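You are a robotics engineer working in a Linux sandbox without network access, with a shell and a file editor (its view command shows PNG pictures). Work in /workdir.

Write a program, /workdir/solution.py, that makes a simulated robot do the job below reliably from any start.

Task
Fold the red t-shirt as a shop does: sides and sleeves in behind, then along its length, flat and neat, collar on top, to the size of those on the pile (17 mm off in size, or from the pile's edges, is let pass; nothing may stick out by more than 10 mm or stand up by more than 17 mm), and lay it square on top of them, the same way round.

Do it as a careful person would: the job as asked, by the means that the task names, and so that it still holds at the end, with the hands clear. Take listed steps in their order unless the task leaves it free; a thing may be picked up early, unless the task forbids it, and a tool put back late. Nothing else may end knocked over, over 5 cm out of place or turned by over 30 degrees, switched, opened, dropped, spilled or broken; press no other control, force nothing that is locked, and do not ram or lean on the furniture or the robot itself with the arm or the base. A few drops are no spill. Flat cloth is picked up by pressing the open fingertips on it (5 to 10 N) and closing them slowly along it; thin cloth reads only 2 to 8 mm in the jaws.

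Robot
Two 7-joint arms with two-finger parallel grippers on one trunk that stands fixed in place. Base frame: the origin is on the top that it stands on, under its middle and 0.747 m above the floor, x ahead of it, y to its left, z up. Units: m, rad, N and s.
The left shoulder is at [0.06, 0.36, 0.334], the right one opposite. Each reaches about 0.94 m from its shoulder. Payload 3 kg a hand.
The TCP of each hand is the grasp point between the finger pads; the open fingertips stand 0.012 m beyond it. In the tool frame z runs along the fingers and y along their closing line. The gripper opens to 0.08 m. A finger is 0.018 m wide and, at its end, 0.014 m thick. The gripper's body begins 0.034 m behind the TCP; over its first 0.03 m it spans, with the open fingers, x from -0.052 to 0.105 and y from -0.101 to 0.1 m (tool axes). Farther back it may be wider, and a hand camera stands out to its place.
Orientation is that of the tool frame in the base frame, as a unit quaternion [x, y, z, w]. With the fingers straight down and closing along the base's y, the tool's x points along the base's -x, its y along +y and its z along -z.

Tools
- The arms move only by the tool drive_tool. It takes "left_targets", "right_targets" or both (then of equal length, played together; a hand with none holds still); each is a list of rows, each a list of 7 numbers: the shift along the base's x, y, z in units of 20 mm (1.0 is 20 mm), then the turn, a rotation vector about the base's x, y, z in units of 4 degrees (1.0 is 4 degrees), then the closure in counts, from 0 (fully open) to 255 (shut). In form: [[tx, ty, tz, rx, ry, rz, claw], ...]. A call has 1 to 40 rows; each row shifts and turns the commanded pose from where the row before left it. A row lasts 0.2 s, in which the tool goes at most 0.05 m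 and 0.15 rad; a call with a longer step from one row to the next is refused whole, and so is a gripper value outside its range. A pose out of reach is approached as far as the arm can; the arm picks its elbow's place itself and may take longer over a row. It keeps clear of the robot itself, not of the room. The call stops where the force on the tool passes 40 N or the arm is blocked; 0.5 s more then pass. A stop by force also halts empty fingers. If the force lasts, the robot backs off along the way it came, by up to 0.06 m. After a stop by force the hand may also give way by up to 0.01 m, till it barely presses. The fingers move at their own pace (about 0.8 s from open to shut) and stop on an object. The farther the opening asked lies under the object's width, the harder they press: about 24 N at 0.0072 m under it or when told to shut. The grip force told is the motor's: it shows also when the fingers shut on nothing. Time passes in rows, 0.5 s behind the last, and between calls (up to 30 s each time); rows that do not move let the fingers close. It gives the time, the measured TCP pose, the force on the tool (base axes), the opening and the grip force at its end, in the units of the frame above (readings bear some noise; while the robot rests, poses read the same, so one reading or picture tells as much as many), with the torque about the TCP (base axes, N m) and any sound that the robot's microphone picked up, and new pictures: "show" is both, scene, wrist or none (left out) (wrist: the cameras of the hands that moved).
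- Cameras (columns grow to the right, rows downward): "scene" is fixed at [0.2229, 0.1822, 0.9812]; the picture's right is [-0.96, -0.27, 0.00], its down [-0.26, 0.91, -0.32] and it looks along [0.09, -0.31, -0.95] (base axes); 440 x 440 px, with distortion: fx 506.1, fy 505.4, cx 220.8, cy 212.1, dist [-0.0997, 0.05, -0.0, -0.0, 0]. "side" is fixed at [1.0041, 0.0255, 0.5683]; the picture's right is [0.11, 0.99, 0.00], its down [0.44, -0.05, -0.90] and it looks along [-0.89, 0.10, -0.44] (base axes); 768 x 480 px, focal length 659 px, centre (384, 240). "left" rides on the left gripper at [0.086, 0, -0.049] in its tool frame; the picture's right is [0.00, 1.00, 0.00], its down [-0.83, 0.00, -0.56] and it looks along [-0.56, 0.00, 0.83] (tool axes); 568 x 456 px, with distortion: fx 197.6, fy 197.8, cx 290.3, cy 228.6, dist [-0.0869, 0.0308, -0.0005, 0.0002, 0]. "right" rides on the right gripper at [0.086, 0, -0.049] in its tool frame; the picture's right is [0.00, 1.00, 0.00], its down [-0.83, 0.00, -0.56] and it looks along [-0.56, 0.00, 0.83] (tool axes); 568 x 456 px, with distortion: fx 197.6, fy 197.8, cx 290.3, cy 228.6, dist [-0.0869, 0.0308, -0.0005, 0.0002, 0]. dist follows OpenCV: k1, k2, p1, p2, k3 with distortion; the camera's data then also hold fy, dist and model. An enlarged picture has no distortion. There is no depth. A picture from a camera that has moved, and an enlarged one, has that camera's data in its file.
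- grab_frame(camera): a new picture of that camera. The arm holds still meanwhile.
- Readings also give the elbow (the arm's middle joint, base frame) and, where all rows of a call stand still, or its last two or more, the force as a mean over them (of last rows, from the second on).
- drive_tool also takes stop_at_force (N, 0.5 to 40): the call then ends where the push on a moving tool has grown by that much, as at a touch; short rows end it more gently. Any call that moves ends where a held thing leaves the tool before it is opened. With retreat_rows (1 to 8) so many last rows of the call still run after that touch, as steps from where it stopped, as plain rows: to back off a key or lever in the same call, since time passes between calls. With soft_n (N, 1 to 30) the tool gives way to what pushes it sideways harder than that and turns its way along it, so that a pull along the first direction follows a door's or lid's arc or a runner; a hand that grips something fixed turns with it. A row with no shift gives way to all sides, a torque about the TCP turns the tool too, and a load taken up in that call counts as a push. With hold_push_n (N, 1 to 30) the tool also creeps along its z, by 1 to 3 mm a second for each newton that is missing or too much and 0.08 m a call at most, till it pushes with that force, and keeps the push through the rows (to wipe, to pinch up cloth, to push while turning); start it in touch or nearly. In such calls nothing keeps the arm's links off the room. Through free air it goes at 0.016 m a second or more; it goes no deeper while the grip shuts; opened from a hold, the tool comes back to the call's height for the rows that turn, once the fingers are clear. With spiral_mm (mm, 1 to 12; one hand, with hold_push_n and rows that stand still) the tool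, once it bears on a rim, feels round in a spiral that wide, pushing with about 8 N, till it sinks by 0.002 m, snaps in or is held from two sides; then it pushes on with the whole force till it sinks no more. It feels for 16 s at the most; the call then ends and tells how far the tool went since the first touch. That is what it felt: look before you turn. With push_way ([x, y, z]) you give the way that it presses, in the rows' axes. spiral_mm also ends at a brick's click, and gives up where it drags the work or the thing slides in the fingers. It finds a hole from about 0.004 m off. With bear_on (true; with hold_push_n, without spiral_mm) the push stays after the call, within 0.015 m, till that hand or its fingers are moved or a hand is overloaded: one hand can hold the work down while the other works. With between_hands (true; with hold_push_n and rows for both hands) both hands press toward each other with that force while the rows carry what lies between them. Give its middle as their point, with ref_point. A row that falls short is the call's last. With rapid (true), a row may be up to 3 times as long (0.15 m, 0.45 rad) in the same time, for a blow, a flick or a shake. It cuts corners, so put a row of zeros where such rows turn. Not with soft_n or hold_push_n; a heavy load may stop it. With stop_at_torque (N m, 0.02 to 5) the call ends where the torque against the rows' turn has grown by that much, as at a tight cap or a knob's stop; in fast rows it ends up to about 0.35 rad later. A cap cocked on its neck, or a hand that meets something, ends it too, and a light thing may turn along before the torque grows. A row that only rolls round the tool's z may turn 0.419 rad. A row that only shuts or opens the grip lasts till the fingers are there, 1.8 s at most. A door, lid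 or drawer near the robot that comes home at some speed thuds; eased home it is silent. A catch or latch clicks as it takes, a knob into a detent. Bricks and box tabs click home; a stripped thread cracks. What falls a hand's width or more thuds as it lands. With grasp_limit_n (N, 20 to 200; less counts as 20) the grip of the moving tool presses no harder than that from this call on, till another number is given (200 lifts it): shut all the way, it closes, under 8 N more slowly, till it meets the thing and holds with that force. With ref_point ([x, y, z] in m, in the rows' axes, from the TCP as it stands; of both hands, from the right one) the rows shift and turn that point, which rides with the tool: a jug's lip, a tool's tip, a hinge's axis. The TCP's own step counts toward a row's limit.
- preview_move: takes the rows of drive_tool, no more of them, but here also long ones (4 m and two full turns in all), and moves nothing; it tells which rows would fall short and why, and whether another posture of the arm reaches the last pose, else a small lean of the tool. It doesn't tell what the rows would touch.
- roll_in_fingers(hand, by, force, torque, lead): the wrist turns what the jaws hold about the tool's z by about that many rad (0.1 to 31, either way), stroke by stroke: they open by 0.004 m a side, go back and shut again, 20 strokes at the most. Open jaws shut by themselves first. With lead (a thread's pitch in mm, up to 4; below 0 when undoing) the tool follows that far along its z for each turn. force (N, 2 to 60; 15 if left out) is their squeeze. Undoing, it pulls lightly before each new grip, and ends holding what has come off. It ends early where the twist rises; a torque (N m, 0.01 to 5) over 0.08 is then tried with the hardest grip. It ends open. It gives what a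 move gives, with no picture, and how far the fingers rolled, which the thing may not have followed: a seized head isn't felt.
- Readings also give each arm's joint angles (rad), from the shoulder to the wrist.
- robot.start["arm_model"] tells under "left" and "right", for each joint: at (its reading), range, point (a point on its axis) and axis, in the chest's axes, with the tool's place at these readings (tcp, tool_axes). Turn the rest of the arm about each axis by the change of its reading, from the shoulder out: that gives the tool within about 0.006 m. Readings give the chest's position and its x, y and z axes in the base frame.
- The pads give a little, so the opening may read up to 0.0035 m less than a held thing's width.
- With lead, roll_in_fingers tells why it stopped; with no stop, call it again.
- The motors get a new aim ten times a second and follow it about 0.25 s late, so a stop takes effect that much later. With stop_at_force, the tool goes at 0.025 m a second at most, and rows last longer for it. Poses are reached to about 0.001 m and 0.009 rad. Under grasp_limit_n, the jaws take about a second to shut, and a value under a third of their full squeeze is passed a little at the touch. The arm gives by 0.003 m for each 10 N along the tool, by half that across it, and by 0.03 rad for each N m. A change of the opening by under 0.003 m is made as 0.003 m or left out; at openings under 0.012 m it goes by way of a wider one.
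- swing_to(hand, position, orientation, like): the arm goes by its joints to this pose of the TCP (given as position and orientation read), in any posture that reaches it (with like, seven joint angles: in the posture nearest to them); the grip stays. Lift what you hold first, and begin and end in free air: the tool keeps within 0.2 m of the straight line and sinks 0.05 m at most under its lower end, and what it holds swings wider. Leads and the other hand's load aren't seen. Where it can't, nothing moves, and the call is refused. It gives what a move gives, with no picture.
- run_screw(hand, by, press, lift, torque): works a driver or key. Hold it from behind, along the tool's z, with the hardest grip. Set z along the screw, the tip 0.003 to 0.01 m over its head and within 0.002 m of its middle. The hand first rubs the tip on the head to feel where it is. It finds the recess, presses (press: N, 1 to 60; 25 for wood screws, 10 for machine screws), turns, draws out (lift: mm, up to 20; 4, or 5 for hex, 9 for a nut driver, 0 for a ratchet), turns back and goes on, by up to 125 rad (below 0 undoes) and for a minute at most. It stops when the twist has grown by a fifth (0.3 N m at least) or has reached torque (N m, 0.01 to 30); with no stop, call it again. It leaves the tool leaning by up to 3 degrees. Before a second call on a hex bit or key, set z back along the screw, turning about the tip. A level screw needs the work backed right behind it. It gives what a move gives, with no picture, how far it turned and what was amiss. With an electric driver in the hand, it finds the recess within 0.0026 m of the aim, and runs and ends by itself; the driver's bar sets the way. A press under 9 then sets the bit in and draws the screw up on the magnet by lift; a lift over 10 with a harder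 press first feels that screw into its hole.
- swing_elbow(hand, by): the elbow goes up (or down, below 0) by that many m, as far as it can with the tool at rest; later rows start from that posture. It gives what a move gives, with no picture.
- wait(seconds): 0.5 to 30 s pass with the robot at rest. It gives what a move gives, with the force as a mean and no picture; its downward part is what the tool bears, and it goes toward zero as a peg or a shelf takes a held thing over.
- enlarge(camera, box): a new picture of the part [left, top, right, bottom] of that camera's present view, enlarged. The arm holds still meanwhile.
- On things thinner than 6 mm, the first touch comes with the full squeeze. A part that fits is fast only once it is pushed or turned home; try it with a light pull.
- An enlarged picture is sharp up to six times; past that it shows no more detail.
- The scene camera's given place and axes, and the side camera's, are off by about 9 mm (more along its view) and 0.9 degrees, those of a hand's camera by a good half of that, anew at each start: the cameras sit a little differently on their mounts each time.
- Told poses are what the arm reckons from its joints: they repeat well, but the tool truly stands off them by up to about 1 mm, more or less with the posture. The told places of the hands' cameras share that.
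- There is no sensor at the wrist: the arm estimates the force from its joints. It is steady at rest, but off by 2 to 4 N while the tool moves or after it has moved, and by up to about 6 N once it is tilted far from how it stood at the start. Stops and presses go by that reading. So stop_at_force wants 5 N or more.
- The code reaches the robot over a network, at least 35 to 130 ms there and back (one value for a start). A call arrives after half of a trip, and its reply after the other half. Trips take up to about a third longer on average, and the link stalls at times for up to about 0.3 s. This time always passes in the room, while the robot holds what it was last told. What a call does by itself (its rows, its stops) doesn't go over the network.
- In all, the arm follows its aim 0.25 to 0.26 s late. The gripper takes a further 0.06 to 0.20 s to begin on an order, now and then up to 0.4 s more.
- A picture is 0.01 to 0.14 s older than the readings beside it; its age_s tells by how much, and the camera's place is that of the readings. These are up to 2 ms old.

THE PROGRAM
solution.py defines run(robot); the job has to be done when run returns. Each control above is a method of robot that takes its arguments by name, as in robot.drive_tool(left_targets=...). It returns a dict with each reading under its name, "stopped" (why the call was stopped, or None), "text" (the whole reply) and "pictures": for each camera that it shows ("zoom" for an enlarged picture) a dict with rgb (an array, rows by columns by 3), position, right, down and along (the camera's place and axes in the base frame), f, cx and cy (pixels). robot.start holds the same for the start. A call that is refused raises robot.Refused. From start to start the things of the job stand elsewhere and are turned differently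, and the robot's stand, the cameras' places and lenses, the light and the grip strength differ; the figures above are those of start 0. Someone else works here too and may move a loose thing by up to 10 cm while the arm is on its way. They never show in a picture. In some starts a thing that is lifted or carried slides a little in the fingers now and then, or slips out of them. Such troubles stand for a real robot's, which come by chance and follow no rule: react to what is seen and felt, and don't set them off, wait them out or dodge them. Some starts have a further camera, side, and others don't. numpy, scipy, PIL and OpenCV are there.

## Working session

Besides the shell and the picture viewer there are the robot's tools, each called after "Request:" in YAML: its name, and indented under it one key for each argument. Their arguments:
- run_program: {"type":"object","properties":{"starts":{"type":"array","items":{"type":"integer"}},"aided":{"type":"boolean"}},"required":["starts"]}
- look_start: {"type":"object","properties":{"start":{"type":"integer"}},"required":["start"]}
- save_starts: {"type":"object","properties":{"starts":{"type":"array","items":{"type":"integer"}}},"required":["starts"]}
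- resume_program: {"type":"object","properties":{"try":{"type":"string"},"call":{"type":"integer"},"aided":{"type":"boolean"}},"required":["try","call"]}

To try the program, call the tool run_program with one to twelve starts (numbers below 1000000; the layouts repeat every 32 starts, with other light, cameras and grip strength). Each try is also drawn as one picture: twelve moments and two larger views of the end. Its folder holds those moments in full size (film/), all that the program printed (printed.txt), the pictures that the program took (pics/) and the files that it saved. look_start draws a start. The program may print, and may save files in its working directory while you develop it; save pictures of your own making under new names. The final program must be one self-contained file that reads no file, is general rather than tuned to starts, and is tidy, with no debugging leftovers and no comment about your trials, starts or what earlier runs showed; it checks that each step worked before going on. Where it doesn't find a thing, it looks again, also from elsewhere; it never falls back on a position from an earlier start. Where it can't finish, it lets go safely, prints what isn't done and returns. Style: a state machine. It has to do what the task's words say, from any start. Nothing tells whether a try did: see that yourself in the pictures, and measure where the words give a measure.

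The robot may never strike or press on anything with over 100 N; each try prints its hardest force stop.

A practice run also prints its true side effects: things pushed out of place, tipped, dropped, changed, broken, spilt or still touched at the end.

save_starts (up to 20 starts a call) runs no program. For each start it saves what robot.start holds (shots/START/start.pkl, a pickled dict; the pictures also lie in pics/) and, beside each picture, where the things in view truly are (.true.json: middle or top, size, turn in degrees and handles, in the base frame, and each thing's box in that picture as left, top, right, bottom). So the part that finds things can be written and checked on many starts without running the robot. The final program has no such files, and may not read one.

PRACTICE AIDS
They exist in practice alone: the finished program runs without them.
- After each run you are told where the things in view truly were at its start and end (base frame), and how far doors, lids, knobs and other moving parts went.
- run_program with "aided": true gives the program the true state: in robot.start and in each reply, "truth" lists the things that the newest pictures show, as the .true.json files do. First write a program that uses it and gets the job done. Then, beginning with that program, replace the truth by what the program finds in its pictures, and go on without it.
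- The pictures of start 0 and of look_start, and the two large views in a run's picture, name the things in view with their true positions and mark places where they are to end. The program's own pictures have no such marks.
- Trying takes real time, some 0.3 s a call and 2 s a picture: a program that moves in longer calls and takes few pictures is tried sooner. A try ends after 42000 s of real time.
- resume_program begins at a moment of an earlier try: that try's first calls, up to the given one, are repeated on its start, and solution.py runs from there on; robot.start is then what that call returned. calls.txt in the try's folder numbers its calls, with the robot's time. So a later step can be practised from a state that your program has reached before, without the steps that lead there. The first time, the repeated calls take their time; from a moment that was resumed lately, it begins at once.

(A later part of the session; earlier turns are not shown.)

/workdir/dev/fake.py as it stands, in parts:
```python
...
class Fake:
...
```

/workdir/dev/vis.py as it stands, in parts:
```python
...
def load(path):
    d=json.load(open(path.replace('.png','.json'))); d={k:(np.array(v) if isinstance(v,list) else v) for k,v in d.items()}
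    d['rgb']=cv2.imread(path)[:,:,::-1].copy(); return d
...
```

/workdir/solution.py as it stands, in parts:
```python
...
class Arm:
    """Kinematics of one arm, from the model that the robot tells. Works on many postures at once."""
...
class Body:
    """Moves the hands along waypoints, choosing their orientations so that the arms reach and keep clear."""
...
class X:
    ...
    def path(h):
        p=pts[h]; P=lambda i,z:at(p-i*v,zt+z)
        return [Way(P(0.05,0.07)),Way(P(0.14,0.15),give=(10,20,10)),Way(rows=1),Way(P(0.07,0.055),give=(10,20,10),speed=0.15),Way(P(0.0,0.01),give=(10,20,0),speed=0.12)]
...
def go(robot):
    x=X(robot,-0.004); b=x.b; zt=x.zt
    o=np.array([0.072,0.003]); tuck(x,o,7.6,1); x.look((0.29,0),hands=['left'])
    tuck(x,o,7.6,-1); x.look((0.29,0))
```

```bash
cd /workdir; cat dev/m00_head.py dev/m10_motion.py
```

```text
import math

import cv2
import numpy as np
from scipy import ndimage, optimize
from scipy.spatial.transform import Rotation

HANDS = ("left", "right")
OTHER = {"left": "right", "right": "left"}
SIDE = {"left": 1.0, "right": -1.0}
UP = np.array([0.0, 0.0, 1.0])
SHUT = 255


class Trouble(Exception):
    """A step did not work out; the message says what is amiss."""


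class NoWay(Trouble):
    """A planned move is out of reach or not clear."""


def unit(v):
    v = np.asarray(v, float)
    return v / max(np.linalg.norm(v), 1e-9)


def norm(v):
    return float(np.linalg.norm(v))


def perp(v):
    return np.array([-v[1], v[0]])


def heading(v):
    return math.degrees(math.atan2(v[1], v[0]))


def direction(degrees):
    return np.array([math.cos(math.radians(degrees)), math.sin(math.radians(degrees))])


def wrap(degrees):
    return (degrees + 180.0) % 360.0 - 180.0


def at(xy, z):
    return np.array([xy[0], xy[1], z], float)


def claw_for(opening):
    return int(round(SHUT * (1.0 - opening / 0.08)))



# ----------------------------------------------------------------------------------------------
# Arms: kinematics, clearance and motion
#
# A pose is six numbers: the place of the fingertips, then yaw, pitch and roll in degrees. With all
# angles zero the fingers point down and close along y, and the camera is on the side of the robot.
# Pitch tips the wrist away from the camera, roll tips it along the closing line.
# ----------------------------------------------------------------------------------------------

FINGER_END = 0.012
FINGERS_DOWN = np.diag([-1.0, 1.0, -1.0])
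# Balls round the wrist, gripper, camera and fingers, in the tool frame: x, y, z, radius.
HAND_BALLS = np.array([
    [0, 0, -0.235, 0.055], [0, 0, -0.185, 0.055], [0, 0, -0.13, 0.062],
    [0, 0.07, -0.068, 0.038], [0, -0.07, -0.068, 0.038], [0, 0.025, -0.068, 0.038],
    [0, -0.025, -0.068, 0.038], [-0.032, 0, -0.066, 0.026], [0.05, 0, -0.08, 0.025],
    [0.086, 0, -0.058, 0.025], [0, 0.03, -0.015, 0.024], [0, -0.03, -0.015, 0.024]])
# The lowest corners of the gripper's body and camera, in the tool frame.
HAND_CORNERS = np.array([[x, side * y, -0.034] for side in (1, -1)
                         for x, y in ((-0.052, 0.02), (-0.025, 0.1), (0.025, 0.1), (0.105, 0.025))])
LINK_RADII = np.array([0.085, 0.075, 0.07, 0.07, 0.07, 0.068, 0.068, 0.068, 0.065] + [0.052] * 6)
BALL_RADII = np.concatenate([LINK_RADII, HAND_BALLS[:, 3]])
BALL_LINKS = [0, 0, 0, 0, 1, 1, 2, 2, 3] + [4] * 6 + [6] * len(HAND_BALLS)
COLUMN, MOVING, HAND = slice(0, 4), slice(4, None), slice(len(LINK_RADII), None)
# The camera mast on the robot's stand, as balls: x, y, z, radius.
MAST_BALLS = np.array([[0, 0, 0.03, 0.06], [0.03, 0, 0.09, 0.04]]
                      + [[-0.02 - 0.1 * z, 0, z, 0.04] for z in np.arange(0.12, 0.95, 0.07)])


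def rotation(poses):
    """Orientation matrices of poses."""
    angles = np.asarray(poses)[..., 3:] * [1, 1, -1]
    matrices = Rotation.from_euler("ZYX", angles.reshape(-1, 3), degrees=True).as_matrix() @ FINGERS_DOWN
    return matrices.reshape(angles.shape[:-1] + (3, 3))


def ball_gap(a, radii_a, b, radii_b):
    """Least gap between two sets of balls; leading axes are kept."""
    square = (a * a).sum(-1)[..., :, None] + (b * b).sum(-1)[..., None, :] - 2 * a @ np.swapaxes(b, -1, -2)
    return (np.sqrt(np.maximum(square, 0)) - radii_a[:, None] - radii_b).min(axis=(-1, -2))


class Arm:
    """Kinematics of one arm, from the model that the robot tells. Works on many postures at once."""

    def __init__(self, model, chest):
        self.zero = np.array(model["at"])
        self.limits = np.array(model["range"])
        self.limits[3, 0] = 0.75  # a stretched elbow counts as a joint's end
        points, axes = np.array(model["point"]) + chest, np.array([unit(a) for a in model["axis"]])
        self.foot = points[0, :2]
        self.joints = np.stack([np.c_[points, np.ones(7)], np.c_[axes, np.zeros(7)]], -1)
        self.twists = np.zeros((7, 4, 4))
        self.twists[:, :3, :3] = np.cross(np.eye(3), axes[:, None])
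        self.twists[:, :3, 3] = np.cross(points, axes)
        self.squares = self.twists @ self.twists
        self.tool = np.eye(4)
        self.tool[:3, :3] = Rotation.from_matrix(np.array(model["tool_axes"]).T).as_matrix()
        self.tool[:3, 3] = np.array(model["tcp"]) + chest
        shoulder, elbow, wrist = points[1], points[3], points[4]
        fore = axes[4] * np.sign(axes[4] @ (wrist - elbow))
        balls = [at(shoulder, 0.08), at(shoulder, 0.2), shoulder + 0.055 * axes[1], shoulder - 0.055 * axes[1],
                 (shoulder + points[2]) / 2, 0.8 * points[2] + 0.2 * shoulder,
                 elbow + 0.045 * axes[3], elbow - 0.045 * axes[3], wrist - 0.27 * fore]
        balls += [wrist - back * fore + side * wide * axes[5]
                  for back, wide in ((0.17, 0.05), (0.085, 0.065), (0.0, 0.065)) for side in (1, -1)]
        balls += list(self.tool[:3, 3] + HAND_BALLS[:, :3] @ self.tool[:3, :3].T)
        self.ball_points = np.c_[balls, np.ones(len(balls))][..., None]

    def frames(self, q):
        turned = (q - self.zero)[..., None, None]
        frames = np.eye(4) + np.sin(turned) * self.twists + (1 - np.cos(turned)) * self.squares
        for i in range(1, 7):
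            frames[..., i, :, :] = frames[..., i - 1, :, :] @ frames[..., i, :, :]
        return frames

    def balls(self, q):
        return (self.frames(q)[..., BALL_LINKS, :3, :] @ self.ball_points)[..., 0]

    def slack(self, q):
        """How far each joint is from its nearer end."""
        return np.minimum(q - self.limits[:, 0], self.limits[:, 1] - q)

    def follow(self, q, paths, rounds):
        """Joint angles along paths of poses, reached by the least joint motion as the robot does it."""
        rots = rotation(paths)
        places = paths[..., :3] - FINGER_END * rots[..., 2]
        q = np.tile(q, (len(paths), 1))
        joints, misses = np.empty(paths.shape[:2] + (7,)), np.empty(paths.shape[:2])
        for step in range(paths.shape[1]):
            for _ in range(rounds):
                frames = self.frames(q)
                tool = frames[:, 6] @ self.tool
                spin = rots[:, step] @ np.swapaxes(tool[:, :3, :3], 1, 2)
                error = np.concatenate([places[:, step] - tool[:, :3, 3],
                                        (spin[:, [2, 0, 1], [1, 2, 0]] - spin[:, [1, 2, 0], [2, 0, 1]]) / 2], 1)
                lines = frames[:, :, :3] @ self.joints
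                lever, axes = tool[:, None, :3, 3] - lines[..., 0], lines[..., 1]
                jacobian = np.concatenate([axes[..., [1, 2, 0]] * lever[..., [2, 0, 1]]
                                           - axes[..., [2, 0, 1]] * lever[..., [1, 2, 0]], axes], 2)
                pull = np.linalg.solve(np.swapaxes(jacobian, 1, 2) @ jacobian + 1e-4 * np.eye(6), error[..., None])
                q = q + np.clip((jacobian @ pull)[..., 0], -0.6, 0.6)
            joints[:, step], misses[:, step] = q, np.linalg.norm(error, axis=1)
        return joints, misses


class Way:
    """A waypoint of one hand.

    Without a place the hand stays where it is. Without a yaw it keeps the one it has, plus spin.
    give tells by how many degrees yaw, pitch and roll may depart from these wishes at little cost;
    with give=None the whole orientation stays as it was, but for spin.
    """

    def __init__(self, tip=None, yaw=None, pitch=0.0, roll=0.0, give=None, spin=0.0, claw=None, rows=1, speed=0.24):
        self.tip, self.yaw, self.pitch, self.roll, self.give = tip, yaw, pitch, roll, give
        self.spin, self.claw, self.rows, self.speed = spin, claw, rows, speed


EXACT, FREE, LEVEL = (0, 0, 0), (60, 40, 30), (25, 30, 0)


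class Stance:
    """What a hand is told, and the joint angles that go with it."""

    def __init__(self, pose, claw, q):
        self.pose, self.claw, self.q = pose, claw, q


class Body:
    """Moves the hands along waypoints, choosing their orientations so that the arms reach and keep clear."""

    def __init__(self, robot):
        self.robot = robot
        chest = np.array(robot.start["chest position"])
        self.arms = {h: Arm(robot.start["arm_model"][h], chest) for h in HANDS}
        self.walls = [(np.array([-1.0, 0.0]), 0.2)]
        self.table = 0.0
        self.pile = None
        self.last = robot.start
        self.now = {h: Stance(np.zeros(6), 0 if self.opening(h) > 0.02 else SHUT, None) for h in HANDS}
        self.take_reading(robot.start, HANDS)

    def opening(self, hand):
        return self.last[hand + "_opening"]

    def tip(self, hand):
        """The measured place of the fingertips."""
        along = Rotation.from_quat(self.last[hand + "_orientation"]).apply(UP)
        return np.array(self.last[hand + "_position"]) + FINGER_END * along

    def take_reading(self, reply, reset=()):
        self.last = reply
        for hand, old in self.now.items():
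            pose = old.pose
            if hand in reset:
                matrix = Rotation.from_quat(reply[hand + "_orientation"]).as_matrix() @ FINGERS_DOWN
                yaw, pitch, roll = Rotation.from_matrix(matrix).as_euler("ZYX", degrees=True)
                pose = np.r_[self.tip(hand), pose[3] + wrap(yaw - pose[3]), pitch, -roll]
            self.now[hand] = Stance(pose, old.claw, np.array(reply[hand + "_joint angles"]))

    def margins(self, paths, start, rounds):
        """Follows paths on the model. Gives the joint angles and, for each step, what is left to each limit."""
        joints, balls, left = {}, {}, {}
        for hand, arm in self.arms.items():
            if hand not in paths:
                balls[hand] = arm.balls(start[hand].q)
                continue
            q, misses = arm.follow(start[hand].q, paths[hand], rounds)
            joints[hand], balls[hand] = q, arm.balls(q)
            moving, radii = balls[hand][..., MOVING, :], BALL_RADII[MOVING]
            room = [(far - moving[..., :2] @ normal - radii).min(-1) for normal, far in self.walls]
            room.append(ball_gap(moving, radii, MAST_BALLS[:, :3], MAST_BALLS[:, 3]))
            room.append(ball_gap(balls[hand][..., HAND, :], BALL_RADII[HAND],
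                                 balls[hand][..., COLUMN, :], BALL_RADII[COLUMN]))
            corners = paths[hand][..., None, :3] + (HAND_CORNERS - FINGER_END * UP) @ np.swapaxes(
                rotation(paths[hand]), -1, -2)
            floor = corners[..., 2] - self.table
            if self.pile is not None:
                floor = np.minimum(floor, self.pile.distance(corners))
            left.update({(hand, "reach"): arm.slack(q), (hand, "aim"): -misses[..., None],
                         (hand, "room"): np.stack(room, -1), (hand, "floor"): floor})
        left["other", "room"] = ball_gap(balls["left"], BALL_RADII, balls["right"], BALL_RADII)[..., None]
        return joints, left

    def keys(self, hand, pose, ways):
        """The wished poses from this one on, and for each open choice how it changes them."""
        poses, choices = [pose], []
        for i, way in enumerate(ways, 1):
            pose = pose.copy()
            pose[:3] = pose[:3] if way.tip is None else way.tip
            pose[3] = (pose[3] if way.yaw is None else way.yaw) + way.spin
            if way.give is not None:
                outward = pose[:2] - self.arms[hand].foot
                lean = np.interp(norm(outward), [0.15, 0.22, 0.32, 0.45], [40, 28, 14, 0])
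                easy = lean * direction(heading(outward) - pose[3]) * (np.array(way.give[1:]) >= 20)
                pose[4:] = easy + [way.pitch, way.roll]
                for column, give in enumerate(way.give, 3):
                    if give:
                        effect = np.zeros((len(ways) + 1, 6))
                        for j in range(i, len(ways) + 1):
                            later = ways[j - 1]
                            if j > i and (later.yaw is not None if column == 3 else later.give is not None):
                                break
                            effect[j, column] = give
                        choices.append(effect)
            poses.append(pose)
        return np.array(poses), choices

    @staticmethod
    def blend(counts):
        """The matrix that spreads key poses evenly over so many steps each."""
        marks = np.concatenate([i + np.arange(1, n + 1) / n for i, n in enumerate(counts)])
        return np.maximum(0, 1 - np.abs(marks[:, None] - np.arange(len(counts) + 1)))

    @staticmethod
    def evened(ways):
        length = max(len(w) for w in ways.values())
        return {h: list(w) + [Way()] * (length - len(w)) for h, w in ways.items()}

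    def arrange(self, ways, start=None, rounds=7):
        """Settles the open orientations. Gives the cost and waypoints with nothing left open."""
        start, ways = start or self.now, self.evened(ways)
        keys, effects = {}, []
        for hand in ways:
            keys[hand], choices = self.keys(hand, start[hand].pose, ways[hand])
            effects += [(hand, effect) for effect in choices]
        count = len(effects)
        basis = {h: np.array([e * (owner == h) for owner, e in effects]).reshape(count, *keys[h].shape) for h in ways}
        steps = np.max([np.maximum(np.linalg.norm(np.diff(k[:, :3], axis=0), axis=1) / 0.07,
                                   np.abs(np.diff(k[:, 3:], axis=0)).max(axis=1) / 25) for k in keys.values()], axis=0)
        opened = np.any([[bool(w.give and any(w.give)) for w in ways[h]] for h in ways], axis=0)
        blend = self.blend(np.maximum(np.ceil(steps), 1 + opened).astype(int))
        wanted = {"reach": (0.22, 0.07), "aim": (-0.02, 0.01), "room": (0.05, 0.015), "floor": (0.02, 0.006)}

        def strains(x):
            paths = {h: blend @ (keys[h] + np.tensordot(x, basis[h], 1)) for h in ways}
            joints, left = self.margins(paths, start, 2)
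            parts = [np.maximum(0, wanted[kind][0] - value) / wanted[kind][1] for (_, kind), value in left.items()]
            for hand, q in joints.items():
                parts += [np.diff(q, axis=1) / 1.5, q[:, -1:, 2] / 0.8]
            return np.concatenate([x] + [p.reshape(len(x), -1) for p in parts], axis=1)

        x = np.zeros(count)
        cost = float((strains(x[None]) ** 2).sum())
        for _ in range(rounds if count else 0):
            probe = strains(x + np.vstack([np.zeros(count), 0.02 * np.eye(count)]))
            slope = (probe[1:] - probe[0]) / 0.02
            trials = np.array([x - np.linalg.solve(slope @ slope.T + damping * np.eye(count), slope @ probe[0])
                               for damping in (0.0, 1.0, 4.0, 16.0, 64.0, 256.0, 2000.0, 20000.0)])
            costs = (strains(trials) ** 2).sum(axis=1)
            gain = cost - costs.min()
            if gain > 0:
                x, cost = trials[costs.argmin()], float(costs.min())
            if gain < 0.05 + 0.01 * cost:
                break
        settled = {}
        for hand in ways:
            poses = (keys[hand] + np.tensordot(x, basis[hand], 1))[1:]
            settled[hand] = [Way(p[:3], *p[3:], EXACT, claw=w.claw, rows=w.rows, speed=w.speed)
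                             for p, w in zip(poses, ways[hand])]
        return cost, settled

    def rows(self, ways, start=None):
        """One stance for each row of the move, checked on the model. Raises NoWay."""
        start, ways = start or self.now, self.evened(ways)
        keys = {h: self.keys(h, start[h].pose, w)[0] for h, w in ways.items()}
        counts = np.max([[max(way.rows, norm(step[:3]) / (0.2 * way.speed), norm(step[3:]) / 8.0) - 1e-6
                          for way, step in zip(ways[h], np.diff(keys[h], axis=0))] for h in ways], axis=0)
        counts = np.ceil(counts).astype(int)
        paths = {h: np.vstack([k[:1], self.blend(counts) @ k])[None] for h, k in keys.items()}
        joints, left = self.margins(paths, start, 3)
        least = {"reach": (0.03, 0.01), "aim": (-0.006, 0.0), "room": (0.008, 0.002), "floor": (0.002, 0.002)}
        for (hand, kind), value in left.items():
            bound, play = least[kind]
            short = (value[0] < np.minimum(bound, value[0, 0] - play)).any(axis=1)
            if short.any():
                place = next(iter(paths.values()))[0, short.argmax(), :3]
                raise NoWay(f"not enough {kind} for the {hand} arm near {np.round(place, 2)}")
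        stances = {}
        for hand in ways:
            claw, claws = start[hand].claw, []
            for way, n in zip(ways[hand], counts):
                claw = claw if way.claw is None else way.claw
                claws += [claw] * n
            stances[hand] = [Stance(*s) for s in zip(paths[hand][0, 1:], claws, joints[hand][0, 1:])]
        return stances

    def foresee(self, ways, start=None):
        """The stances of both hands after these waypoints. Raises NoWay."""
        start = start or self.now
        stances = self.rows(ways, start)
        return {h: stances[h][-1] if h in stances else start[h] for h in HANDS}

    def choose(self, options, start=None, enough=0.0):
        """The cheapest of several moves that can be made, as (index, cost, waypoints). Raises NoWay."""
        best, why = None, NoWay("there is no move to choose from")
        for index, ways in enumerate(options):
            cost, settled = self.arrange(ways, start)
            if best is None or cost < best[1]:
                try:
                    self.rows(settled, start)
                except NoWay as refusal:
                    why = refusal
                    continue
                best = index, cost, settled
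                if cost < enough:
                    break
        if best is None:
            raise why
        return best

    def move(self, ways, **options):
        """Drives the hands along the waypoints. Gives the reason where the move was stopped, else None."""
        if any(w.give and any(w.give) for hand in ways for w in ways[hand]):
            ways = self.arrange(ways)[1]
        stances = self.rows(ways)
        length = len(next(iter(stances.values())))
        for first in range(0, length, 40):
            call = {k: v for k, v in options.items() if k != "show" or first + 40 >= length}
            for hand in ways:
                part = [self.now[hand]] + stances[hand][first:first + 40]
                poses = np.array([s.pose for s in part])
                rots = rotation(poses)
                shifts = np.diff(poses[:, :3] - FINGER_END * rots[..., 2], axis=0)
                spins = Rotation.from_matrix(rots[1:] @ np.swapaxes(rots[:-1], 1, 2)).as_rotvec()
                if np.linalg.norm(shifts, axis=1).max() > 0.0499 or np.linalg.norm(spins, axis=1).max() > 0.149:
                    call["rapid"] = True
                call[hand + "_targets"] = [[*map(float, shift / 0.02), *map(float, np.degrees(spin) / 4), int(s.claw)]
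                                           for shift, spin, s in zip(shifts, spins, part[1:])]
                self.now[hand] = part[-1]
            reply = self.robot.drive_tool(**call)
            unsure = reply["stopped"] or "hold_push_n" in options or "out of reach" in reply["text"]
            self.take_reading(reply, tuple(ways) if unsure else ())
            if reply["stopped"]:
                return reply["stopped"]
        return None

    def wait(self, seconds):
        self.take_reading(self.robot.wait(seconds=seconds))
```

```bash
cd /workdir; cat dev/m20_camera.py dev/x_dev.py dev/x_exp.py dev/e11.py dev/e12.py dev/mk.sh dev/dry.py dev/fake.py dev/show.sh
```

```text
# ----------------------------------------------------------------------------------------------
# Pictures
# ----------------------------------------------------------------------------------------------

class Picture:
    """A picture with the data of its camera."""

    def __init__(self, data):
        self.rgb = np.ascontiguousarray(data["rgb"], np.uint8)
        self.position = np.array(data["position"], float)
        self.axes = np.array([data["right"], data["down"], data["along"]], float)
        self.focal = np.array([data["f"], data.get("fy", data["f"])], float)
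        self.centre = np.array([data["cx"], data["cy"]], float)
        self.dist = np.array(data.get("dist", np.zeros(5)), float)
        self.size = np.array(self.rgb.shape[1::-1])

    def project(self, points):
        local = (np.asarray(points, float) - self.position) @ self.axes.T
        depth = np.maximum(local[..., 2], 1e-3)
        x, y = local[..., 0] / depth, local[..., 1] / depth
        k1, k2, p1, p2, k3 = self.dist
        r2 = x * x + y * y
        gain = 1 + r2 * (k1 + r2 * (k2 + r2 * k3))
        bent = np.stack([x * gain + 2 * p1 * x * y + p2 * (r2 + 2 * x * x),
                         y * gain + p1 * (r2 + 2 * y * y) + 2 * p2 * x * y], -1)
        return np.where(((local[..., 2] > 0.01) & (r2 < 6))[..., None], bent * self.focal + self.centre, -1e4)

    def on_plane(self, points, height):
        """Where the lines of sight through these points meet the level plane at that height."""
        rays = np.asarray(points, float) - self.position
        return self.position[:2] + rays[..., :2] * ((height - self.position[2]) / rays[..., 2:3])


class Grid:
    """Square cells on a level plane; rows run along the base's x and columns along its y."""

    def __init__(self, low, high, cell):
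        self.low, self.cell = np.array(low, float), cell
        self.shape = tuple(int(round(n)) for n in (np.array(high) - self.low) / cell)
        self.xy = self.low + np.moveaxis(np.indices(self.shape), 0, -1) * cell

    def index(self, xy):
        return (np.asarray(xy, float) - self.low) / self.cell

    def sample(self, layer, xy, outside=0.0):
        where = self.index(xy)
        return ndimage.map_coordinates(layer, [where[..., 0], where[..., 1]], order=1, cval=outside)

    def disc(self, radius):
        n = 2 * max(1, int(round(radius / self.cell))) + 1
        return cv2.getStructuringElement(cv2.MORPH_ELLIPSE, (n, n))

    def flatten(self, picture, height):
        """The picture as it lies on the plane, and which cells it covers."""
        pixels = picture.project(np.dstack([self.xy, np.full(self.shape, height)])).astype(np.float32)
        seen = ((pixels >= 1) & (pixels < picture.size - 2)).all(axis=2)
        return cv2.remap(picture.rgb, pixels[..., 0], pixels[..., 1], cv2.INTER_LINEAR), seen


# ---- development helpers (not part of the final program) ----
import time, pickle
class Spy:
    """logs every call"""
    def __init__(s, robot):
        s._r=robot; s.start=robot.start; s.Refused=robot.Refused; s.n=0; s.t0=time.time(); s.T=None; s.log=[]
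        s._see(robot.start)
    def _see(s,r):
        for t in r.get('truth') or []:
            if t['name']=='red t-shirt': s.T=t
    def __getattr__(s,name):
        f=getattr(s._r,name)
        def g(**kw):
            r=f(**kw); s.n+=1; s._see(r)
            e={k:v for k,v in r.items() if k not in('pictures',)}; e['call']=name; e['n']=s.n; e['kw']=kw; e['wall']=time.time()-s.t0
            s.log.append(e); pickle.dump(s.log,open('log.pkl','wb'))
            for c,p in (r.get('pictures') or {}).items():
                d={k:v for k,v in p.items() if k!='rgb'}; d['jpg']=cv2.imencode('.png',p['rgb'][:,:,::-1])[1]; d['kw']={k:v for k,v in kw.items() if 'targets' not in k}
                pickle.dump(d,open(f'p{s.n:03d}_{c}.pkl','wb'))
            if r.get('stopped') and 'as much as was asked' not in r['stopped']: note('STOP',s.n,r['stopped'])
            for x in r['text'].split('\n'):
                if 'leant' in x or 'out of reach' in x or 'sound' in x: note('TEXT',s.n,x)
            return r
        return g
_notes=[]
def note(*a):
    _notes.append(' '.join(str(np.round(x,3).tolist()) if isinstance(x,(np.ndarray,float)) else str(x) for x in a)); open('notes.txt','w').write('\n'.join(_notes)+'\n')
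def rep(b,tag):
    r=b.robot; l=b.last; T=r.T
    note(f'#{r.n}',tag,'t',l['t'],'w',round(time.time()-r.t0),*[f"| {h[0]} {np.round(l[h+'_position'],3).tolist()} F{l[h+'_ft_force']} o{l[h+'_opening']}" for h in HANDS])
    if T: note('     ',T['own_corners'],T['neck'],T['lies_open'],T['top_z'])
    return T
class X:
    def __init__(s,robot,zt):
        s.r=Spy(robot); s.b=Body(s.r); s.zt=s.b.table=zt
    def touch(s,h,depth=0.04):
        b=s.b; b.move({h:[Way(b.now[h].pose[:3]-depth*UP,speed=0.025)]},stop_at_force=6)
    def shut(s,hands,lift=0.02,**k):
        b=s.b; b.move({h:[Way(b.tip(h)-0.001*UP,claw=SHUT),Way(rows=2),Way(b.tip(h)+lift*UP,rows=2)] for h in hands},**k)
    def pinch(s,spec,then=None,op=0.04,lift=0.02,z=None,give=LEVEL,enough=8):
        "spec: hand -> (place, closing heading); then: ways afterwards. Returns those, settled."
        b=s.b; opts=[]; z=s.zt if z is None else z
        import itertools
        def yaws(h):
            p,c=spec[h]; rad=heading(np.asarray(p)-b.arms[h].foot); y=[rad+wrap(c+k-rad) for k in(90,-90)]
            return sorted(y,key=lambda v:abs(v-rad))
        for ys in itertools.product(*[yaws(h) for h in spec]):
            w={h:[Way(at(spec[h][0],z+0.11),y,give=give,claw=claw_for(op)),Way(at(spec[h][0],z+0.02)),Way(at(spec[h][0],z))] for h,y in zip(spec,ys)}
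            for h in then or {}: w[h]=w.get(h,[Way()]*3)+then[h]
            opts.append(w)
        t=time.time(); i,c,w=b.choose(opts,enough=enough); note('plan',i,c,time.time()-t,*[np.array([[v.yaw,v.pitch,v.roll] for v in (w[h][0],w[h][-1])]).round() for h in w])
        b.move({h:w[h][:2] for h in spec})
        for h in spec: s.touch(h)
        rep(b,'touch'); s.shut(spec,lift,show='wrist'); rep(b,'shut')
        return {h:v[3:] for h,v in w.items()}
    def let(s,hands,op=0.04,up=0.1):
        b=s.b; b.move({h:[Way(claw=claw_for(op)),Way(b.tip(h)+0.025*UP),Way(b.tip(h)+[max(0,min(0.1,0.3-b.tip(h)[0])),0,up],give=FREE)] for h in hands})
    def zoom(s,h,c,half=0.28,z=0):
        pic=Picture(s.r.grab_frame(camera=h)['pictures'][h])
        px=pic.project(np.array([[c[0]+i*half,c[1]+j*half,z] for i in(-1,1) for j in(-1,1)]))
        lo=np.clip(px.min(0),0,pic.size); hi=np.clip(px.max(0),0,pic.size)
        s.r.enlarge(camera=h,box=[int(lo[0]),int(lo[1]),int(hi[0]),int(hi[1])])
    def side(s): s.r.grab_frame(camera='side')
    def look(s,c=(0.33,0),half=0.25,tag='look',hands=HANDS):
        s.b.move({h:[Way([0.42,SIDE[h]*0.2,0.36],0,28,give=(10,5,10))] for h in HANDS})
        for h in hands: s.zoom(h,c,half)
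        s.side(); return rep(s.b,tag)
def part(w,a,b=None): return {h:v[a:b] for h,v in w.items()}
def run(robot):
    try: go(robot)
    except Trouble as e: note('TROUBLE',e); print(e)
def go(robot):
    x=X(robot,-0.004); b=x.b; zt=x.zt
    b.move({'left':[Way(claw=claw_for(0.04)),Way([0.3,0.2,0.15],0,20,give=FREE)]},show='wrist')
    oc=np.array(x.r.T['own_corners'])
    spec={'left':(oc[0,:2]+[-0.007,-0.011],-45),'right':(oc[1,:2]+[-0.007,0.011],45)}
    D=0.146; P=lambda h,X,Z:[X,SIDE[h]*D,zt+Z]
    w=x.pinch(spec,{h:[Way(P(h,0.55,0.2)),Way(P(h,0.66,0.44),give=FREE),Way(P(h,0.67,0.3),rows=3),Way(P(h,0.62,0.12),give=FREE,spin=-20*SIDE[h]),Way(P(h,0.45,0.05),give=FREE,rows=5,spin=-25*SIDE[h]),Way(P(h,0.2,0.03),give=FREE,rows=8,spin=-45*SIDE[h]),Way(P(h,0.10,0.006),give=FREE,rows=4)] for h in HANDS},op=0.034)
    b.move(part(w,0,4)); x.side(); rep(b,'top'); b.move(part(w,4),show='scene'); rep(b,'laid')
    x.let(HANDS); x.look((0.31,0))
def tuck(x,o,ang,sgn,half=0.09):
    b=x.b; zt=x.zt; u=direction(ang); v=perp(u)*sgn
    pn,pf=o+0.014*u+half*v,o+0.40*u+half*v
    near='right' if sgn>0 else 'left'
    pts={near:pn,OTHER[near]:pf}
    def path(h):
        p=pts[h]; P=lambda i,z:at(p-i*v,zt+z)
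        return [Way(P(0.05,0.07)),Way(P(0.14,0.15),give=(10,20,10)),Way(rows=1),Way(P(0.07,0.055),give=(10,20,10),speed=0.15),Way(P(0.0,0.01),give=(10,20,0),speed=0.12)]
    w=x.pinch({h:(pts[h],ang+90) for h in HANDS},{h:path(h) for h in HANDS},op=0.03,lift=0.015,give=(10,30,0),enough=15)
    b.move(part(w,0,3)); x.side(); b.move(part(w,3),show='scene'); rep(b,'tucked'); x.let(HANDS,op=0.03)
def go(robot):
    x=X(robot,-0.004); b=x.b; zt=x.zt
    o=np.array([0.072,0.003]); tuck(x,o,7.6,1); x.look((0.29,0),hands=['left'])
    tuck(x,o,7.6,-1); x.look((0.29,0))
cd /workdir/dev; cat m00_head.py m10_motion.py m20_camera.py x_dev.py x_exp.py $1.py > ../solution.py
"""dry.py try call : run solution.py on the fake robot from a logged state"""
import sys,pickle,os,re; sys.path[:0]=['/workdir','/workdir/dev']
import solution as S, fake, numpy as np
t,n=sys.argv[1],int(sys.argv[2]); st=int(t.split('start')[1])
os.chdir('/tmp/w')
F=fake.Fake(S,st%32)
if n:
    L=pickle.load(open(f'/workdir/runs/{t}/log.pkl','rb')); e=[x for x in L if x['n']==n][0] if len(sys.argv)<4 else L[int(sys.argv[3])]
    tr=[x['truth'] for x in L if x['n']<=e['n'] and x.get('truth')][-1]
    F.l={k:v for k,v in e.items()}; F.l['truth']=tr; F.start=dict(F.start,**F.l)
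if hasattr(S,'X'): S.X.zoom=lambda *a,**k:None
S.run(F); print('\n'.join(x[:(60 if x[0]=="#" else 300)] for x in S._notes if x[0] in "#Tp"))
"""kinematic stand-in for dry runs"""
import pickle, numpy as np, json
from scipy.spatial.transform import Rotation
class Fake:
    class Refused(Exception): pass
    def __init__(s,S,start=0):
        s.S=S; s.start=pickle.load(open(f'/workdir/shots/{start}/start.pkl','rb'))
        s.start['truth']=json.load(open(f'/workdir/shots/{start}/pics/000_scene.true.json'))['things']
        s.l={k:v for k,v in s.start.items() if k not in('pictures','arm_model')}
        s.arms={h:S.Arm(s.start['arm_model'][h],np.array(s.start['chest position'])) for h in S.HANDS}; s.floor=-0.006
    def drive_tool(s,**kw):
        l=dict(s.l); n=0; l['stopped']=None
        for h in s.S.HANDS:
            rows=kw.get(h+'_targets')
            if not rows: continue
            p=np.array(l[h+'_position']); R=Rotation.from_quat(l[h+'_orientation']).as_matrix(); q=np.array(l[h+'_joint angles']); path=[]
            for r in rows:
                p=p+np.array(r[:3])*0.02; R=Rotation.from_rotvec(np.radians(r[3:6])*4).as_matrix()@R
                if 'stop_at_force' in kw and (p+0.012*R[:,2])[2]<s.floor: p[2]=s.floor-0.012*R[2,2]; l['stopped']='the push grew by as much as was asked'
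                e=Rotation.from_matrix(R@s.S.FINGERS_DOWN).as_euler('ZYX',degrees=True); path.append(np.r_[p+0.012*R[:,2],e*[1,1,-1]])
            q=s.arms[h].follow(q,np.array([path]),4)[0][0,-1]
            l[h+'_position']=list(p); l[h+'_orientation']=list(Rotation.from_matrix(R).as_quat()); l[h+'_joint angles']=list(q); l[h+'_opening']=max(0.003,0.08*(1-rows[-1][6]/255)); n=len(rows)
        l['t']=round(l['t']+0.5+0.2*n,1); l['text']=''; s.l=l; return l
    def enlarge(s,**kw): return s.l
    def grab_frame(s,**kw): return s.l
    def wait(s,**kw): return s.l
#!/bin/sh
# show.sh run x0 x1 y0 y1 z : side pictures above rectified zooms
cd /workdir; R=runs/$1; python3 dev/rect.py ${2:-0.03} ${3:-0.58} ${4:--0.28} ${5:-0.28} ${6:--0.004} 3 $R/p*zoom.pkl; cp v/a.png v/b.png; python3 dev/pk.py 3 500 312 $R/p*side.pkl; python3 -c "
import cv2,numpy as np
a=cv2.imread('v/a.png');b=cv2.imread('v/b.png');w=max(a.shape[1],b.shape[1]);p=lambda m:np.pad(m,((0,0),(0,w-m.shape[1]),(0,0)));cv2.imwrite('v/a.png',np.vstack([p(a),p(b)]))"
```

```bash
cd /workdir; ls runs; sh dev/show.sh 019_start0; cat dev/rect.py dev/pk.py; cat runs/019_start0/notes.txt; python3 - <<'E'
import json
print(json.dumps(json.load(open('shots/0/pics/000_scene.true.json')))[:3000])
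E
```

```text
002_start1
004_start0
005_start0
005_start22
006_start0
007_start0
008_start0
008_start1
008_start12
008_start15
008_start17
008_start18
008_start2
008_start3
008_start4
008_start5
008_start6
008_start7
009_start0
009_start23
009_start24
009_start25
009_start31
009_start9
010_start10
010_start11
010_start13
010_start14
010_start16
010_start19
010_start20
010_start21
010_start22
010_start23
010_start8
010_start9
011_start24
011_start25
011_start26
011_start27
011_start28
011_start29
011_start30
011_start31
012_start0
013_start0
014_start0
015_start0
016_start0
017_start0
018_start0
019_start0
"""rect.py x0 x1 y0 y1 z cols files: top-down views (x down, y right) with 5 cm ticks and true corners"""
import sys,os,re,pickle; sys.path.insert(0,'/workdir/dev')
exec(open('/workdir/dev/m00_head.py').read()+open('/workdir/dev/m20_camera.py').read())
from pk import loadp
from sheet import sheet
def truth_at(f):
    n=int(re.search(r'p(\d+)_',os.path.basename(f)).group(1)); L=pickle.load(open(os.path.join(os.path.dirname(f),'log.pkl'),'rb')); T={}
    for e in L:
        if e['n']<=n:
            for t in e.get('truth') or []: T[t['name']]=t
    return T
def rect(f,x0,x1,y0,y1,z,px=500):
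    cell=max(x1-x0,y1-y0)/px; g=Grid((x0,y0),(x1,y1),cell); im,seen=g.flatten(Picture(loadp(f)),z); im=im[:,:,::-1].copy()
    P=lambda p:tuple(int(round(v)) for v in g.index(p[:2])[::-1])
    for x in np.arange(math.ceil(x0/.05)*.05,x1,.05):
        for y in np.arange(math.ceil(y0/.05)*.05,y1,.05): cv2.circle(im,P([x,y]),1,(255,255,0),-1)
        if round(x*20)%2==0: cv2.putText(im,f'{x:.1f}',(0,P([x,0])[1]+4),0,0.4,(255,0,0),1)
    for y in np.arange(math.ceil(y0/.1)*.1,y1,.1): cv2.putText(im,f'{y:.1f}',(P([0,y])[0]-10,im.shape[0]-3),0,0.4,(255,0,0),1)
    T=truth_at(f).get('red t-shirt')
    if T:
        for i,p in enumerate(T['own_corners']+[T['neck']]): cv2.circle(im,P(p),4,(0,255,0),1); cv2.putText(im,str(i),P(np.array(p)+0.004),0,0.4,(0,255,0),1)
    cv2.putText(im,f[-27:-4],(30,12),0,0.45,(0,0,0),1)
    return im
if __name__=='__main__':
    a=[float(v) for v in sys.argv[1:6]]; px=int(os.environ.get('PX',500)); ims=[rect(f,*a,px) for f in sys.argv[7:]]
    sheet(ims,int(sys.argv[6]),ims[0].shape[1],ims[0].shape[0])
import sys,pickle,cv2,glob,numpy as np
sys.path.insert(0,'/workdir/dev')
def loadp(f):
    d=pickle.load(open(f,'rb')); d['rgb']=cv2.imdecode(d.pop('jpg'),1)[:,:,::-1].copy(); return d
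if __name__=='__main__':
    from sheet import sheet
    ims=[]
    for f in sys.argv[4:]:
        im=loadp(f)['rgb'][:,:,::-1].copy(); cv2.putText(im,f[-30:-4],(4,18),0,0.6,(0,255,255),1); ims.append(im)
    sheet(ims,int(sys.argv[1]),int(sys.argv[2]),int(sys.argv[3]))
plan 0 11.436 1.702 [[44.0, 10.0, 0.0], [-5.0, 32.0, -9.0]] [[-45.0, 7.0, 0.0], [9.0, 32.0, 9.0]]
#4 touch t 57.7 w 35 | l [0.5, 0.147, 0.007] F[0.9, 0.5, 1.8] o0.0335 | r [0.492, -0.156, 0.007] F[0.2, 0.6, 1.7] o0.0339
      [[0.505, 0.157, -0.006], [0.496, -0.168, -0.001], [0.177, -0.232, -0.006], [0.181, 0.242, -0.006]] [0.236, 0.003, -0.006] 0.8 0.018
#5 shut t 59.3 w 49 | l [0.499, 0.147, 0.027] F[1.0, 0.8, 0.8] o0.0031 | r [0.49, -0.157, 0.026] F[-1.2, -0.7, -1.1] o0.002
      [[0.507, 0.155, 0.021], [0.495, -0.161, 0.021], [0.177, -0.232, -0.006], [0.182, 0.24, -0.006]] [0.237, 0.002, -0.006] 0.78 0.025
#7 top t 63.4 w 83 | l [0.621, 0.147, 0.128] F[0.3, 0.7, -0.7] o0.0031 | r [0.619, -0.146, 0.127] F[-2.4, -0.1, -1.3] o0.002
      [[0.631, 0.153, 0.122], [0.625, -0.15, 0.123], [0.646, -0.155, -0.246], [0.621, 0.165, -0.223]] [0.578, 0.029, -0.297] 0.15 0.124
#8 laid t 67.5 w 116 | l [0.106, 0.144, 0.012] F[2.7, 0.6, 1.7] o0.0031 | r [0.105, -0.144, 0.012] F[-0.8, -0.2, 3.4] o0.002
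      [[0.114, 0.144, 0.002], [0.108, -0.144, 0.005], [0.429, -0.185, 0.005], [0.394, 0.197, 0.011]] [0.489, 0.066, -0.006] 0.94 0.017
#15 look t 72.6 w 137 | l [0.426, 0.2, 0.371] F[-1.0, 1.3, 0.6] o0.0402 | r [0.424, -0.2, 0.37] F[-2.3, -0.7, -0.5] o0.0398
      [[0.042, 0.155, 0.016], [0.098, -0.139, 0.007], [0.426, -0.185, 0.005], [0.387, 0.198, 0.011]] [0.485, 0.068, -0.006] 0.95 0.016
{"time_s": 0.0, "things": [{"name": "red t-shirt", "centre": [0.292, 0.045, 0.014], "corners": [[0.248, 0.13, 0.009], [0.209, -0.028, 0.003], [0.391, -0.037, -0.002], [0.385, 0.107, 0.008]], "top_z": 0.058, "own_corners": [[0.328, 0.087, -0.004], [0.291, 0.038, -0.006], [0.236, 0.087, -0.006], [0.38, -0.041, -0.006]], "lies_open": 0.22, "neck": [0.265, -0.006, -0.005], "box": [146, 238, 257, 348]}, {"name": "folded blue t-shirt", "centre": [0.279, 0.497, 0.045], "size": [0.189, 0.229, 0.021], "yaw": 71.0, "tilt": 0, "foot_top_z": [0.034, 0.055]}, {"name": "folded yellow t-shirt", "centre": [0.271, 0.503, 0.023], "size": [0.189, 0.229, 0.021], "yaw": 72.0, "tilt": 0, "foot_top_z": [0.011, 0.036]}, {"name": "folded green t-shirt", "centre": [0.275, 0.494, 0.003], "size": [0.189, 0.229, 0.021], "yaw": 70.0, "tilt": 0, "foot_top_z": [-0.01, 0.015]}]}
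```

View /workdir/v/a.png

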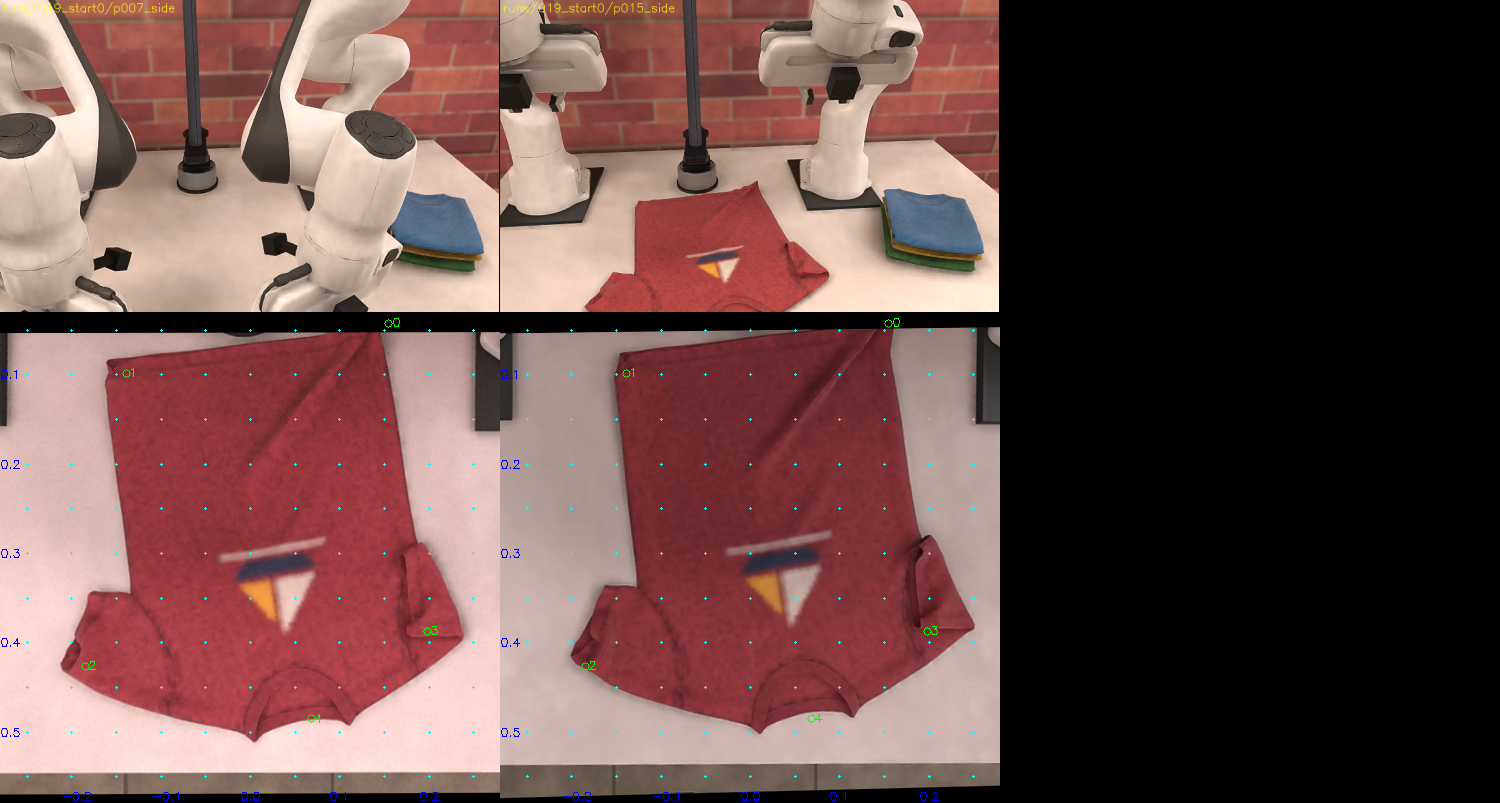

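View /workdir/start0/pics/000_side.png

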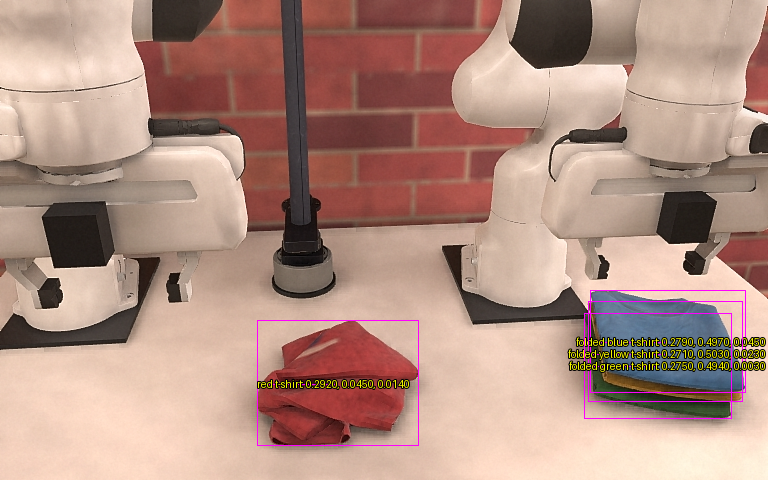

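```bash
cd /workdir; mkdir -p /tmp/w; sh dev/mk.sh e12; cat > /tmp/dbg.py <<'E'
import sys,pickle,os; sys.path[:0]=['/workdir','/workdir/dev']
import solution as S, fake, numpy as np, traceback
np.set_printoptions(precision=2,suppress=True,linewidth=170)
os.chdir('/tmp/w')
F=fake.Fake(S,0)
L=pickle.load(open('/workdir/runs/019_start0/log.pkl','rb')); e=[x for x in L if x['n']==10][0]
tr=[x['truth'] for x in L if x['n']<=e['n'] and x.get('truth')][-1]
F.l=dict(e); F.l['truth']=tr; F.start=dict(F.start,**F.l)
S.X.zoom=lambda *a,**k:None
old=S.Body.move
def mv(s,w,**k):
    r=old(s,w,**k); print([ (h[0],s.now[h].pose,s.now[h].q) for h in w]); return r
S.Body.move=mv
try: S.go(F)
except Exception: traceback.print_exc(limit=4)
print(S.Arm(F.start['arm_model']['left'],np.zeros(3)).limits.T)
E
python3 /tmp/dbg.py 2>&1 | sed 's/array//g'
```

```text
Traceback (most recent call last):
  File "/tmp/dbg.py", line 14, in <module>
    try: S.go(F)
         ~~~~^^^
  File "/workdir/solution.py", line 539, in go
    o=np.([0.072,0.003]); tuck(x,o,7.6,1); x.look((0.29,0),hands=['left'])
                               ~~~~^^^^^^^^^^^
  File "/workdir/solution.py", line 535, in tuck
    w=x.pinch({h:(pts[h],ang+90) for h in HANDS},{h:path(h) for h in HANDS},op=0.03,lift=0.015,give=(10,30,0),enough=15)
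  File "/workdir/solution.py", line 506, in pinch
    t=time.time(); i,c,w=b.choose(opts,enough=enough); note('plan',i,c,time.time()-t,*[np.([[v.yaw,v.pitch,v.roll] for v in (w[h][0],w[h][-1])]).round() for h in w])
                         ~~~~~~~~^^^^^^^^^^^^^^^^^^^^
solution.NoWay: not enough aim for the right arm near [0.47 0.04 0.12]
[[-2.86 -1.73 -2.86  0.75 -2.86 -0.58 -3.65]
 [ 2.86  1.73  2.86  3.04  2.86  3.12  2.08]]
```

```bash
cd /workdir; cat dev/t2.py; cat dev/sheet.py; python3 - <<'E'
import pickle,numpy as np
T=pickle.load(open('dev/truth0.pkl','rb')); E=pickle.load(open('dev/edges.pkl','rb'))
print(type(T),type(E)); print(T[0]); print(E[0])
E
```

```text
import sys,glob,pickle; sys.path.insert(0,'/workdir/dev')
exec(open('/workdir/dev/m00_head.py').read()+open('/workdir/dev/m10_motion.py').read()+open('/workdir/dev/m20_camera.py').read())
from sheet import sheet
def survey(s):
    f=[x for x in glob.glob(f'/workdir/runs/0*_start{s}/survey.pkl')][0]; return pickle.load(open(f,'rb'))
def find_front_edge(pictures,height):
    grid=Grid((-0.1,-0.75),(0.9,0.75),0.004)
    angles=np.arange(-45,45.1,1.0); fars=np.arange(0.24,0.86,0.004); along=np.arange(-0.42,0.421,0.012)
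    slopes=[]
    for pic in pictures:
        rgb,seen=grid.flatten(pic,height)
        tone=cv2.GaussianBlur(np.log(rgb.astype(np.float32)+12),(0,0),1.0)
        seen=cv2.erode(seen.astype(np.uint8),grid.disc(0.012))
        slopes.append((np.gradient(tone,axis=0),np.gradient(tone,axis=1),seen))
    score=np.zeros((len(angles),len(fars)))
    for i,a in enumerate(angles):
        n=direction(a); pts=fars[:,None,None]*n+along[None,:,None]*perp(n)
        idx=np.clip(np.round(grid.index(pts)).astype(int),0,np.array(grid.shape)-1); r,c=idx[...,0],idx[...,1]
        best=np.zeros(r.shape)
        for gx,gy,seen in slopes:
            across=np.linalg.norm(gx[r,c]*n[0]+gy[r,c]*n[1],axis=-1); lengthwise=np.linalg.norm(gy[r,c]*n[0]-gx[r,c]*n[1],axis=-1)
            best=np.maximum(best,(across-2*lengthwise)*seen[r,c])
        score[i]=np.clip(best/0.06,0,1).mean(axis=1)
    profile=score.max(axis=0)
    first=int(np.argmax(profile>0.7*profile.max())); j=first+int(np.argmax(profile[first:first+8]))
    return angles[np.argmax(score[:,j])],fars[j],profile[j],profile[:max(first-8,1)].max()
if __name__=='__main__':
    ims=[];E={}
    for s in range(32):
        P=survey(s)['pictures']; pics=[Picture(P[h]) for h in HANDS]
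        a,d,sc,sc2=find_front_edge(pics,-0.005); E[s]=(a,d); print(s,a,round(d,3),round(sc,2),round(sc2,2),end=' | ')
        g=Grid((-0.15,-0.75),(0.85,0.75),0.006); A,_=g.flatten(pics[0],-0.005); B,_=g.flatten(pics[1],-0.005); A[:,:125]=B[:,:125]; A=A[:,:,::-1].copy()
        n=direction(a); p,q=g.index(d*n+perp(n)*.42),g.index(d*n-perp(n)*.42); cv2.line(A,tuple(int(v) for v in p[::-1]),tuple(int(v) for v in q[::-1]),(0,255,0),1); cv2.putText(A,str(s),(5,160),0,0.6,(255,255,0),2); ims.append(A)
    pickle.dump(E,open('/workdir/dev/edges.pkl','wb')); sheet(ims,6,250,167)
import sys,cv2,numpy as np
def sheet(files,cols=3,w=520,h=420,out='/workdir/v/a.png'):
    ims=[]
    for f in files:
        im=cv2.imread(f) if isinstance(f,str) else f
        s=min(w/im.shape[1],h/im.shape[0]); im=cv2.resize(im,None,fx=s,fy=s,interpolation=cv2.INTER_AREA)
        o=np.zeros((h,w,3),np.uint8); o[:im.shape[0],:im.shape[1]]=im[:h,:w]
        if isinstance(f,str): cv2.putText(o,f.split('/')[-1][:-4],(4,16),0,0.5,(0,255,255),1)
        ims.append(o)
    while len(ims)%cols: ims.append(np.zeros((h,w,3),np.uint8))
    cv2.imwrite(out,np.vstack([np.hstack(ims[i:i+cols]) for i in range(0,len(ims),cols)]))
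if __name__=='__main__':
    sheet(sys.argv[4:],int(sys.argv[1]),int(sys.argv[2]),int(sys.argv[3]))
<class 'dict'> <class 'dict'>
{'red t-shirt': {'name': 'red t-shirt', 'centre': [0.292, 0.045, 0.014], 'corners': [[0.248, 0.13, 0.009], [0.209, -0.028, 0.003], [0.391, -0.037, -0.002], [0.385, 0.107, 0.008]], 'top_z': 0.058, 'own_corners': [[0.328, 0.087, -0.004], [0.291, 0.038, -0.006], [0.236, 0.087, -0.006], [0.38, -0.041, -0.006]], 'lies_open': 0.22, 'neck': [0.265, -0.006, -0.005], 'box': [-85, -71, 129, 84]}, 'folded blue t-shirt': {'name': 'folded blue t-shirt', 'centre': [0.279, 0.497, 0.045], 'size': [0.189, 0.229, 0.021], 'yaw': 71.0, 'tilt': 0, 'foot_top_z': [0.034, 0.055], 'box': [345, -44, 578, 88]}, 'folded yellow t-shirt': {'name': 'folded yellow t-shirt', 'centre': [0.271, 0.503, 0.023], 'size': [0.189, 0.229, 0.021], 'yaw': 72.0, 'tilt': 0, 'foot_top_z': [0.011, 0.036], 'box': [345, -12, 386, 59]}, 'folded green t-shirt': {'name': 'folded green t-shirt', 'centre': [0.275, 0.494, 0.003], 'size': [0.189, 0.229, 0.021], 'yaw': 70.0, 'tilt': 0, 'foot_top_z': [-0.01, 0.015], 'box': [332, -16, 443, 92]}}
(np.float64(0.0), np.float64(0.5280000000000002))
```

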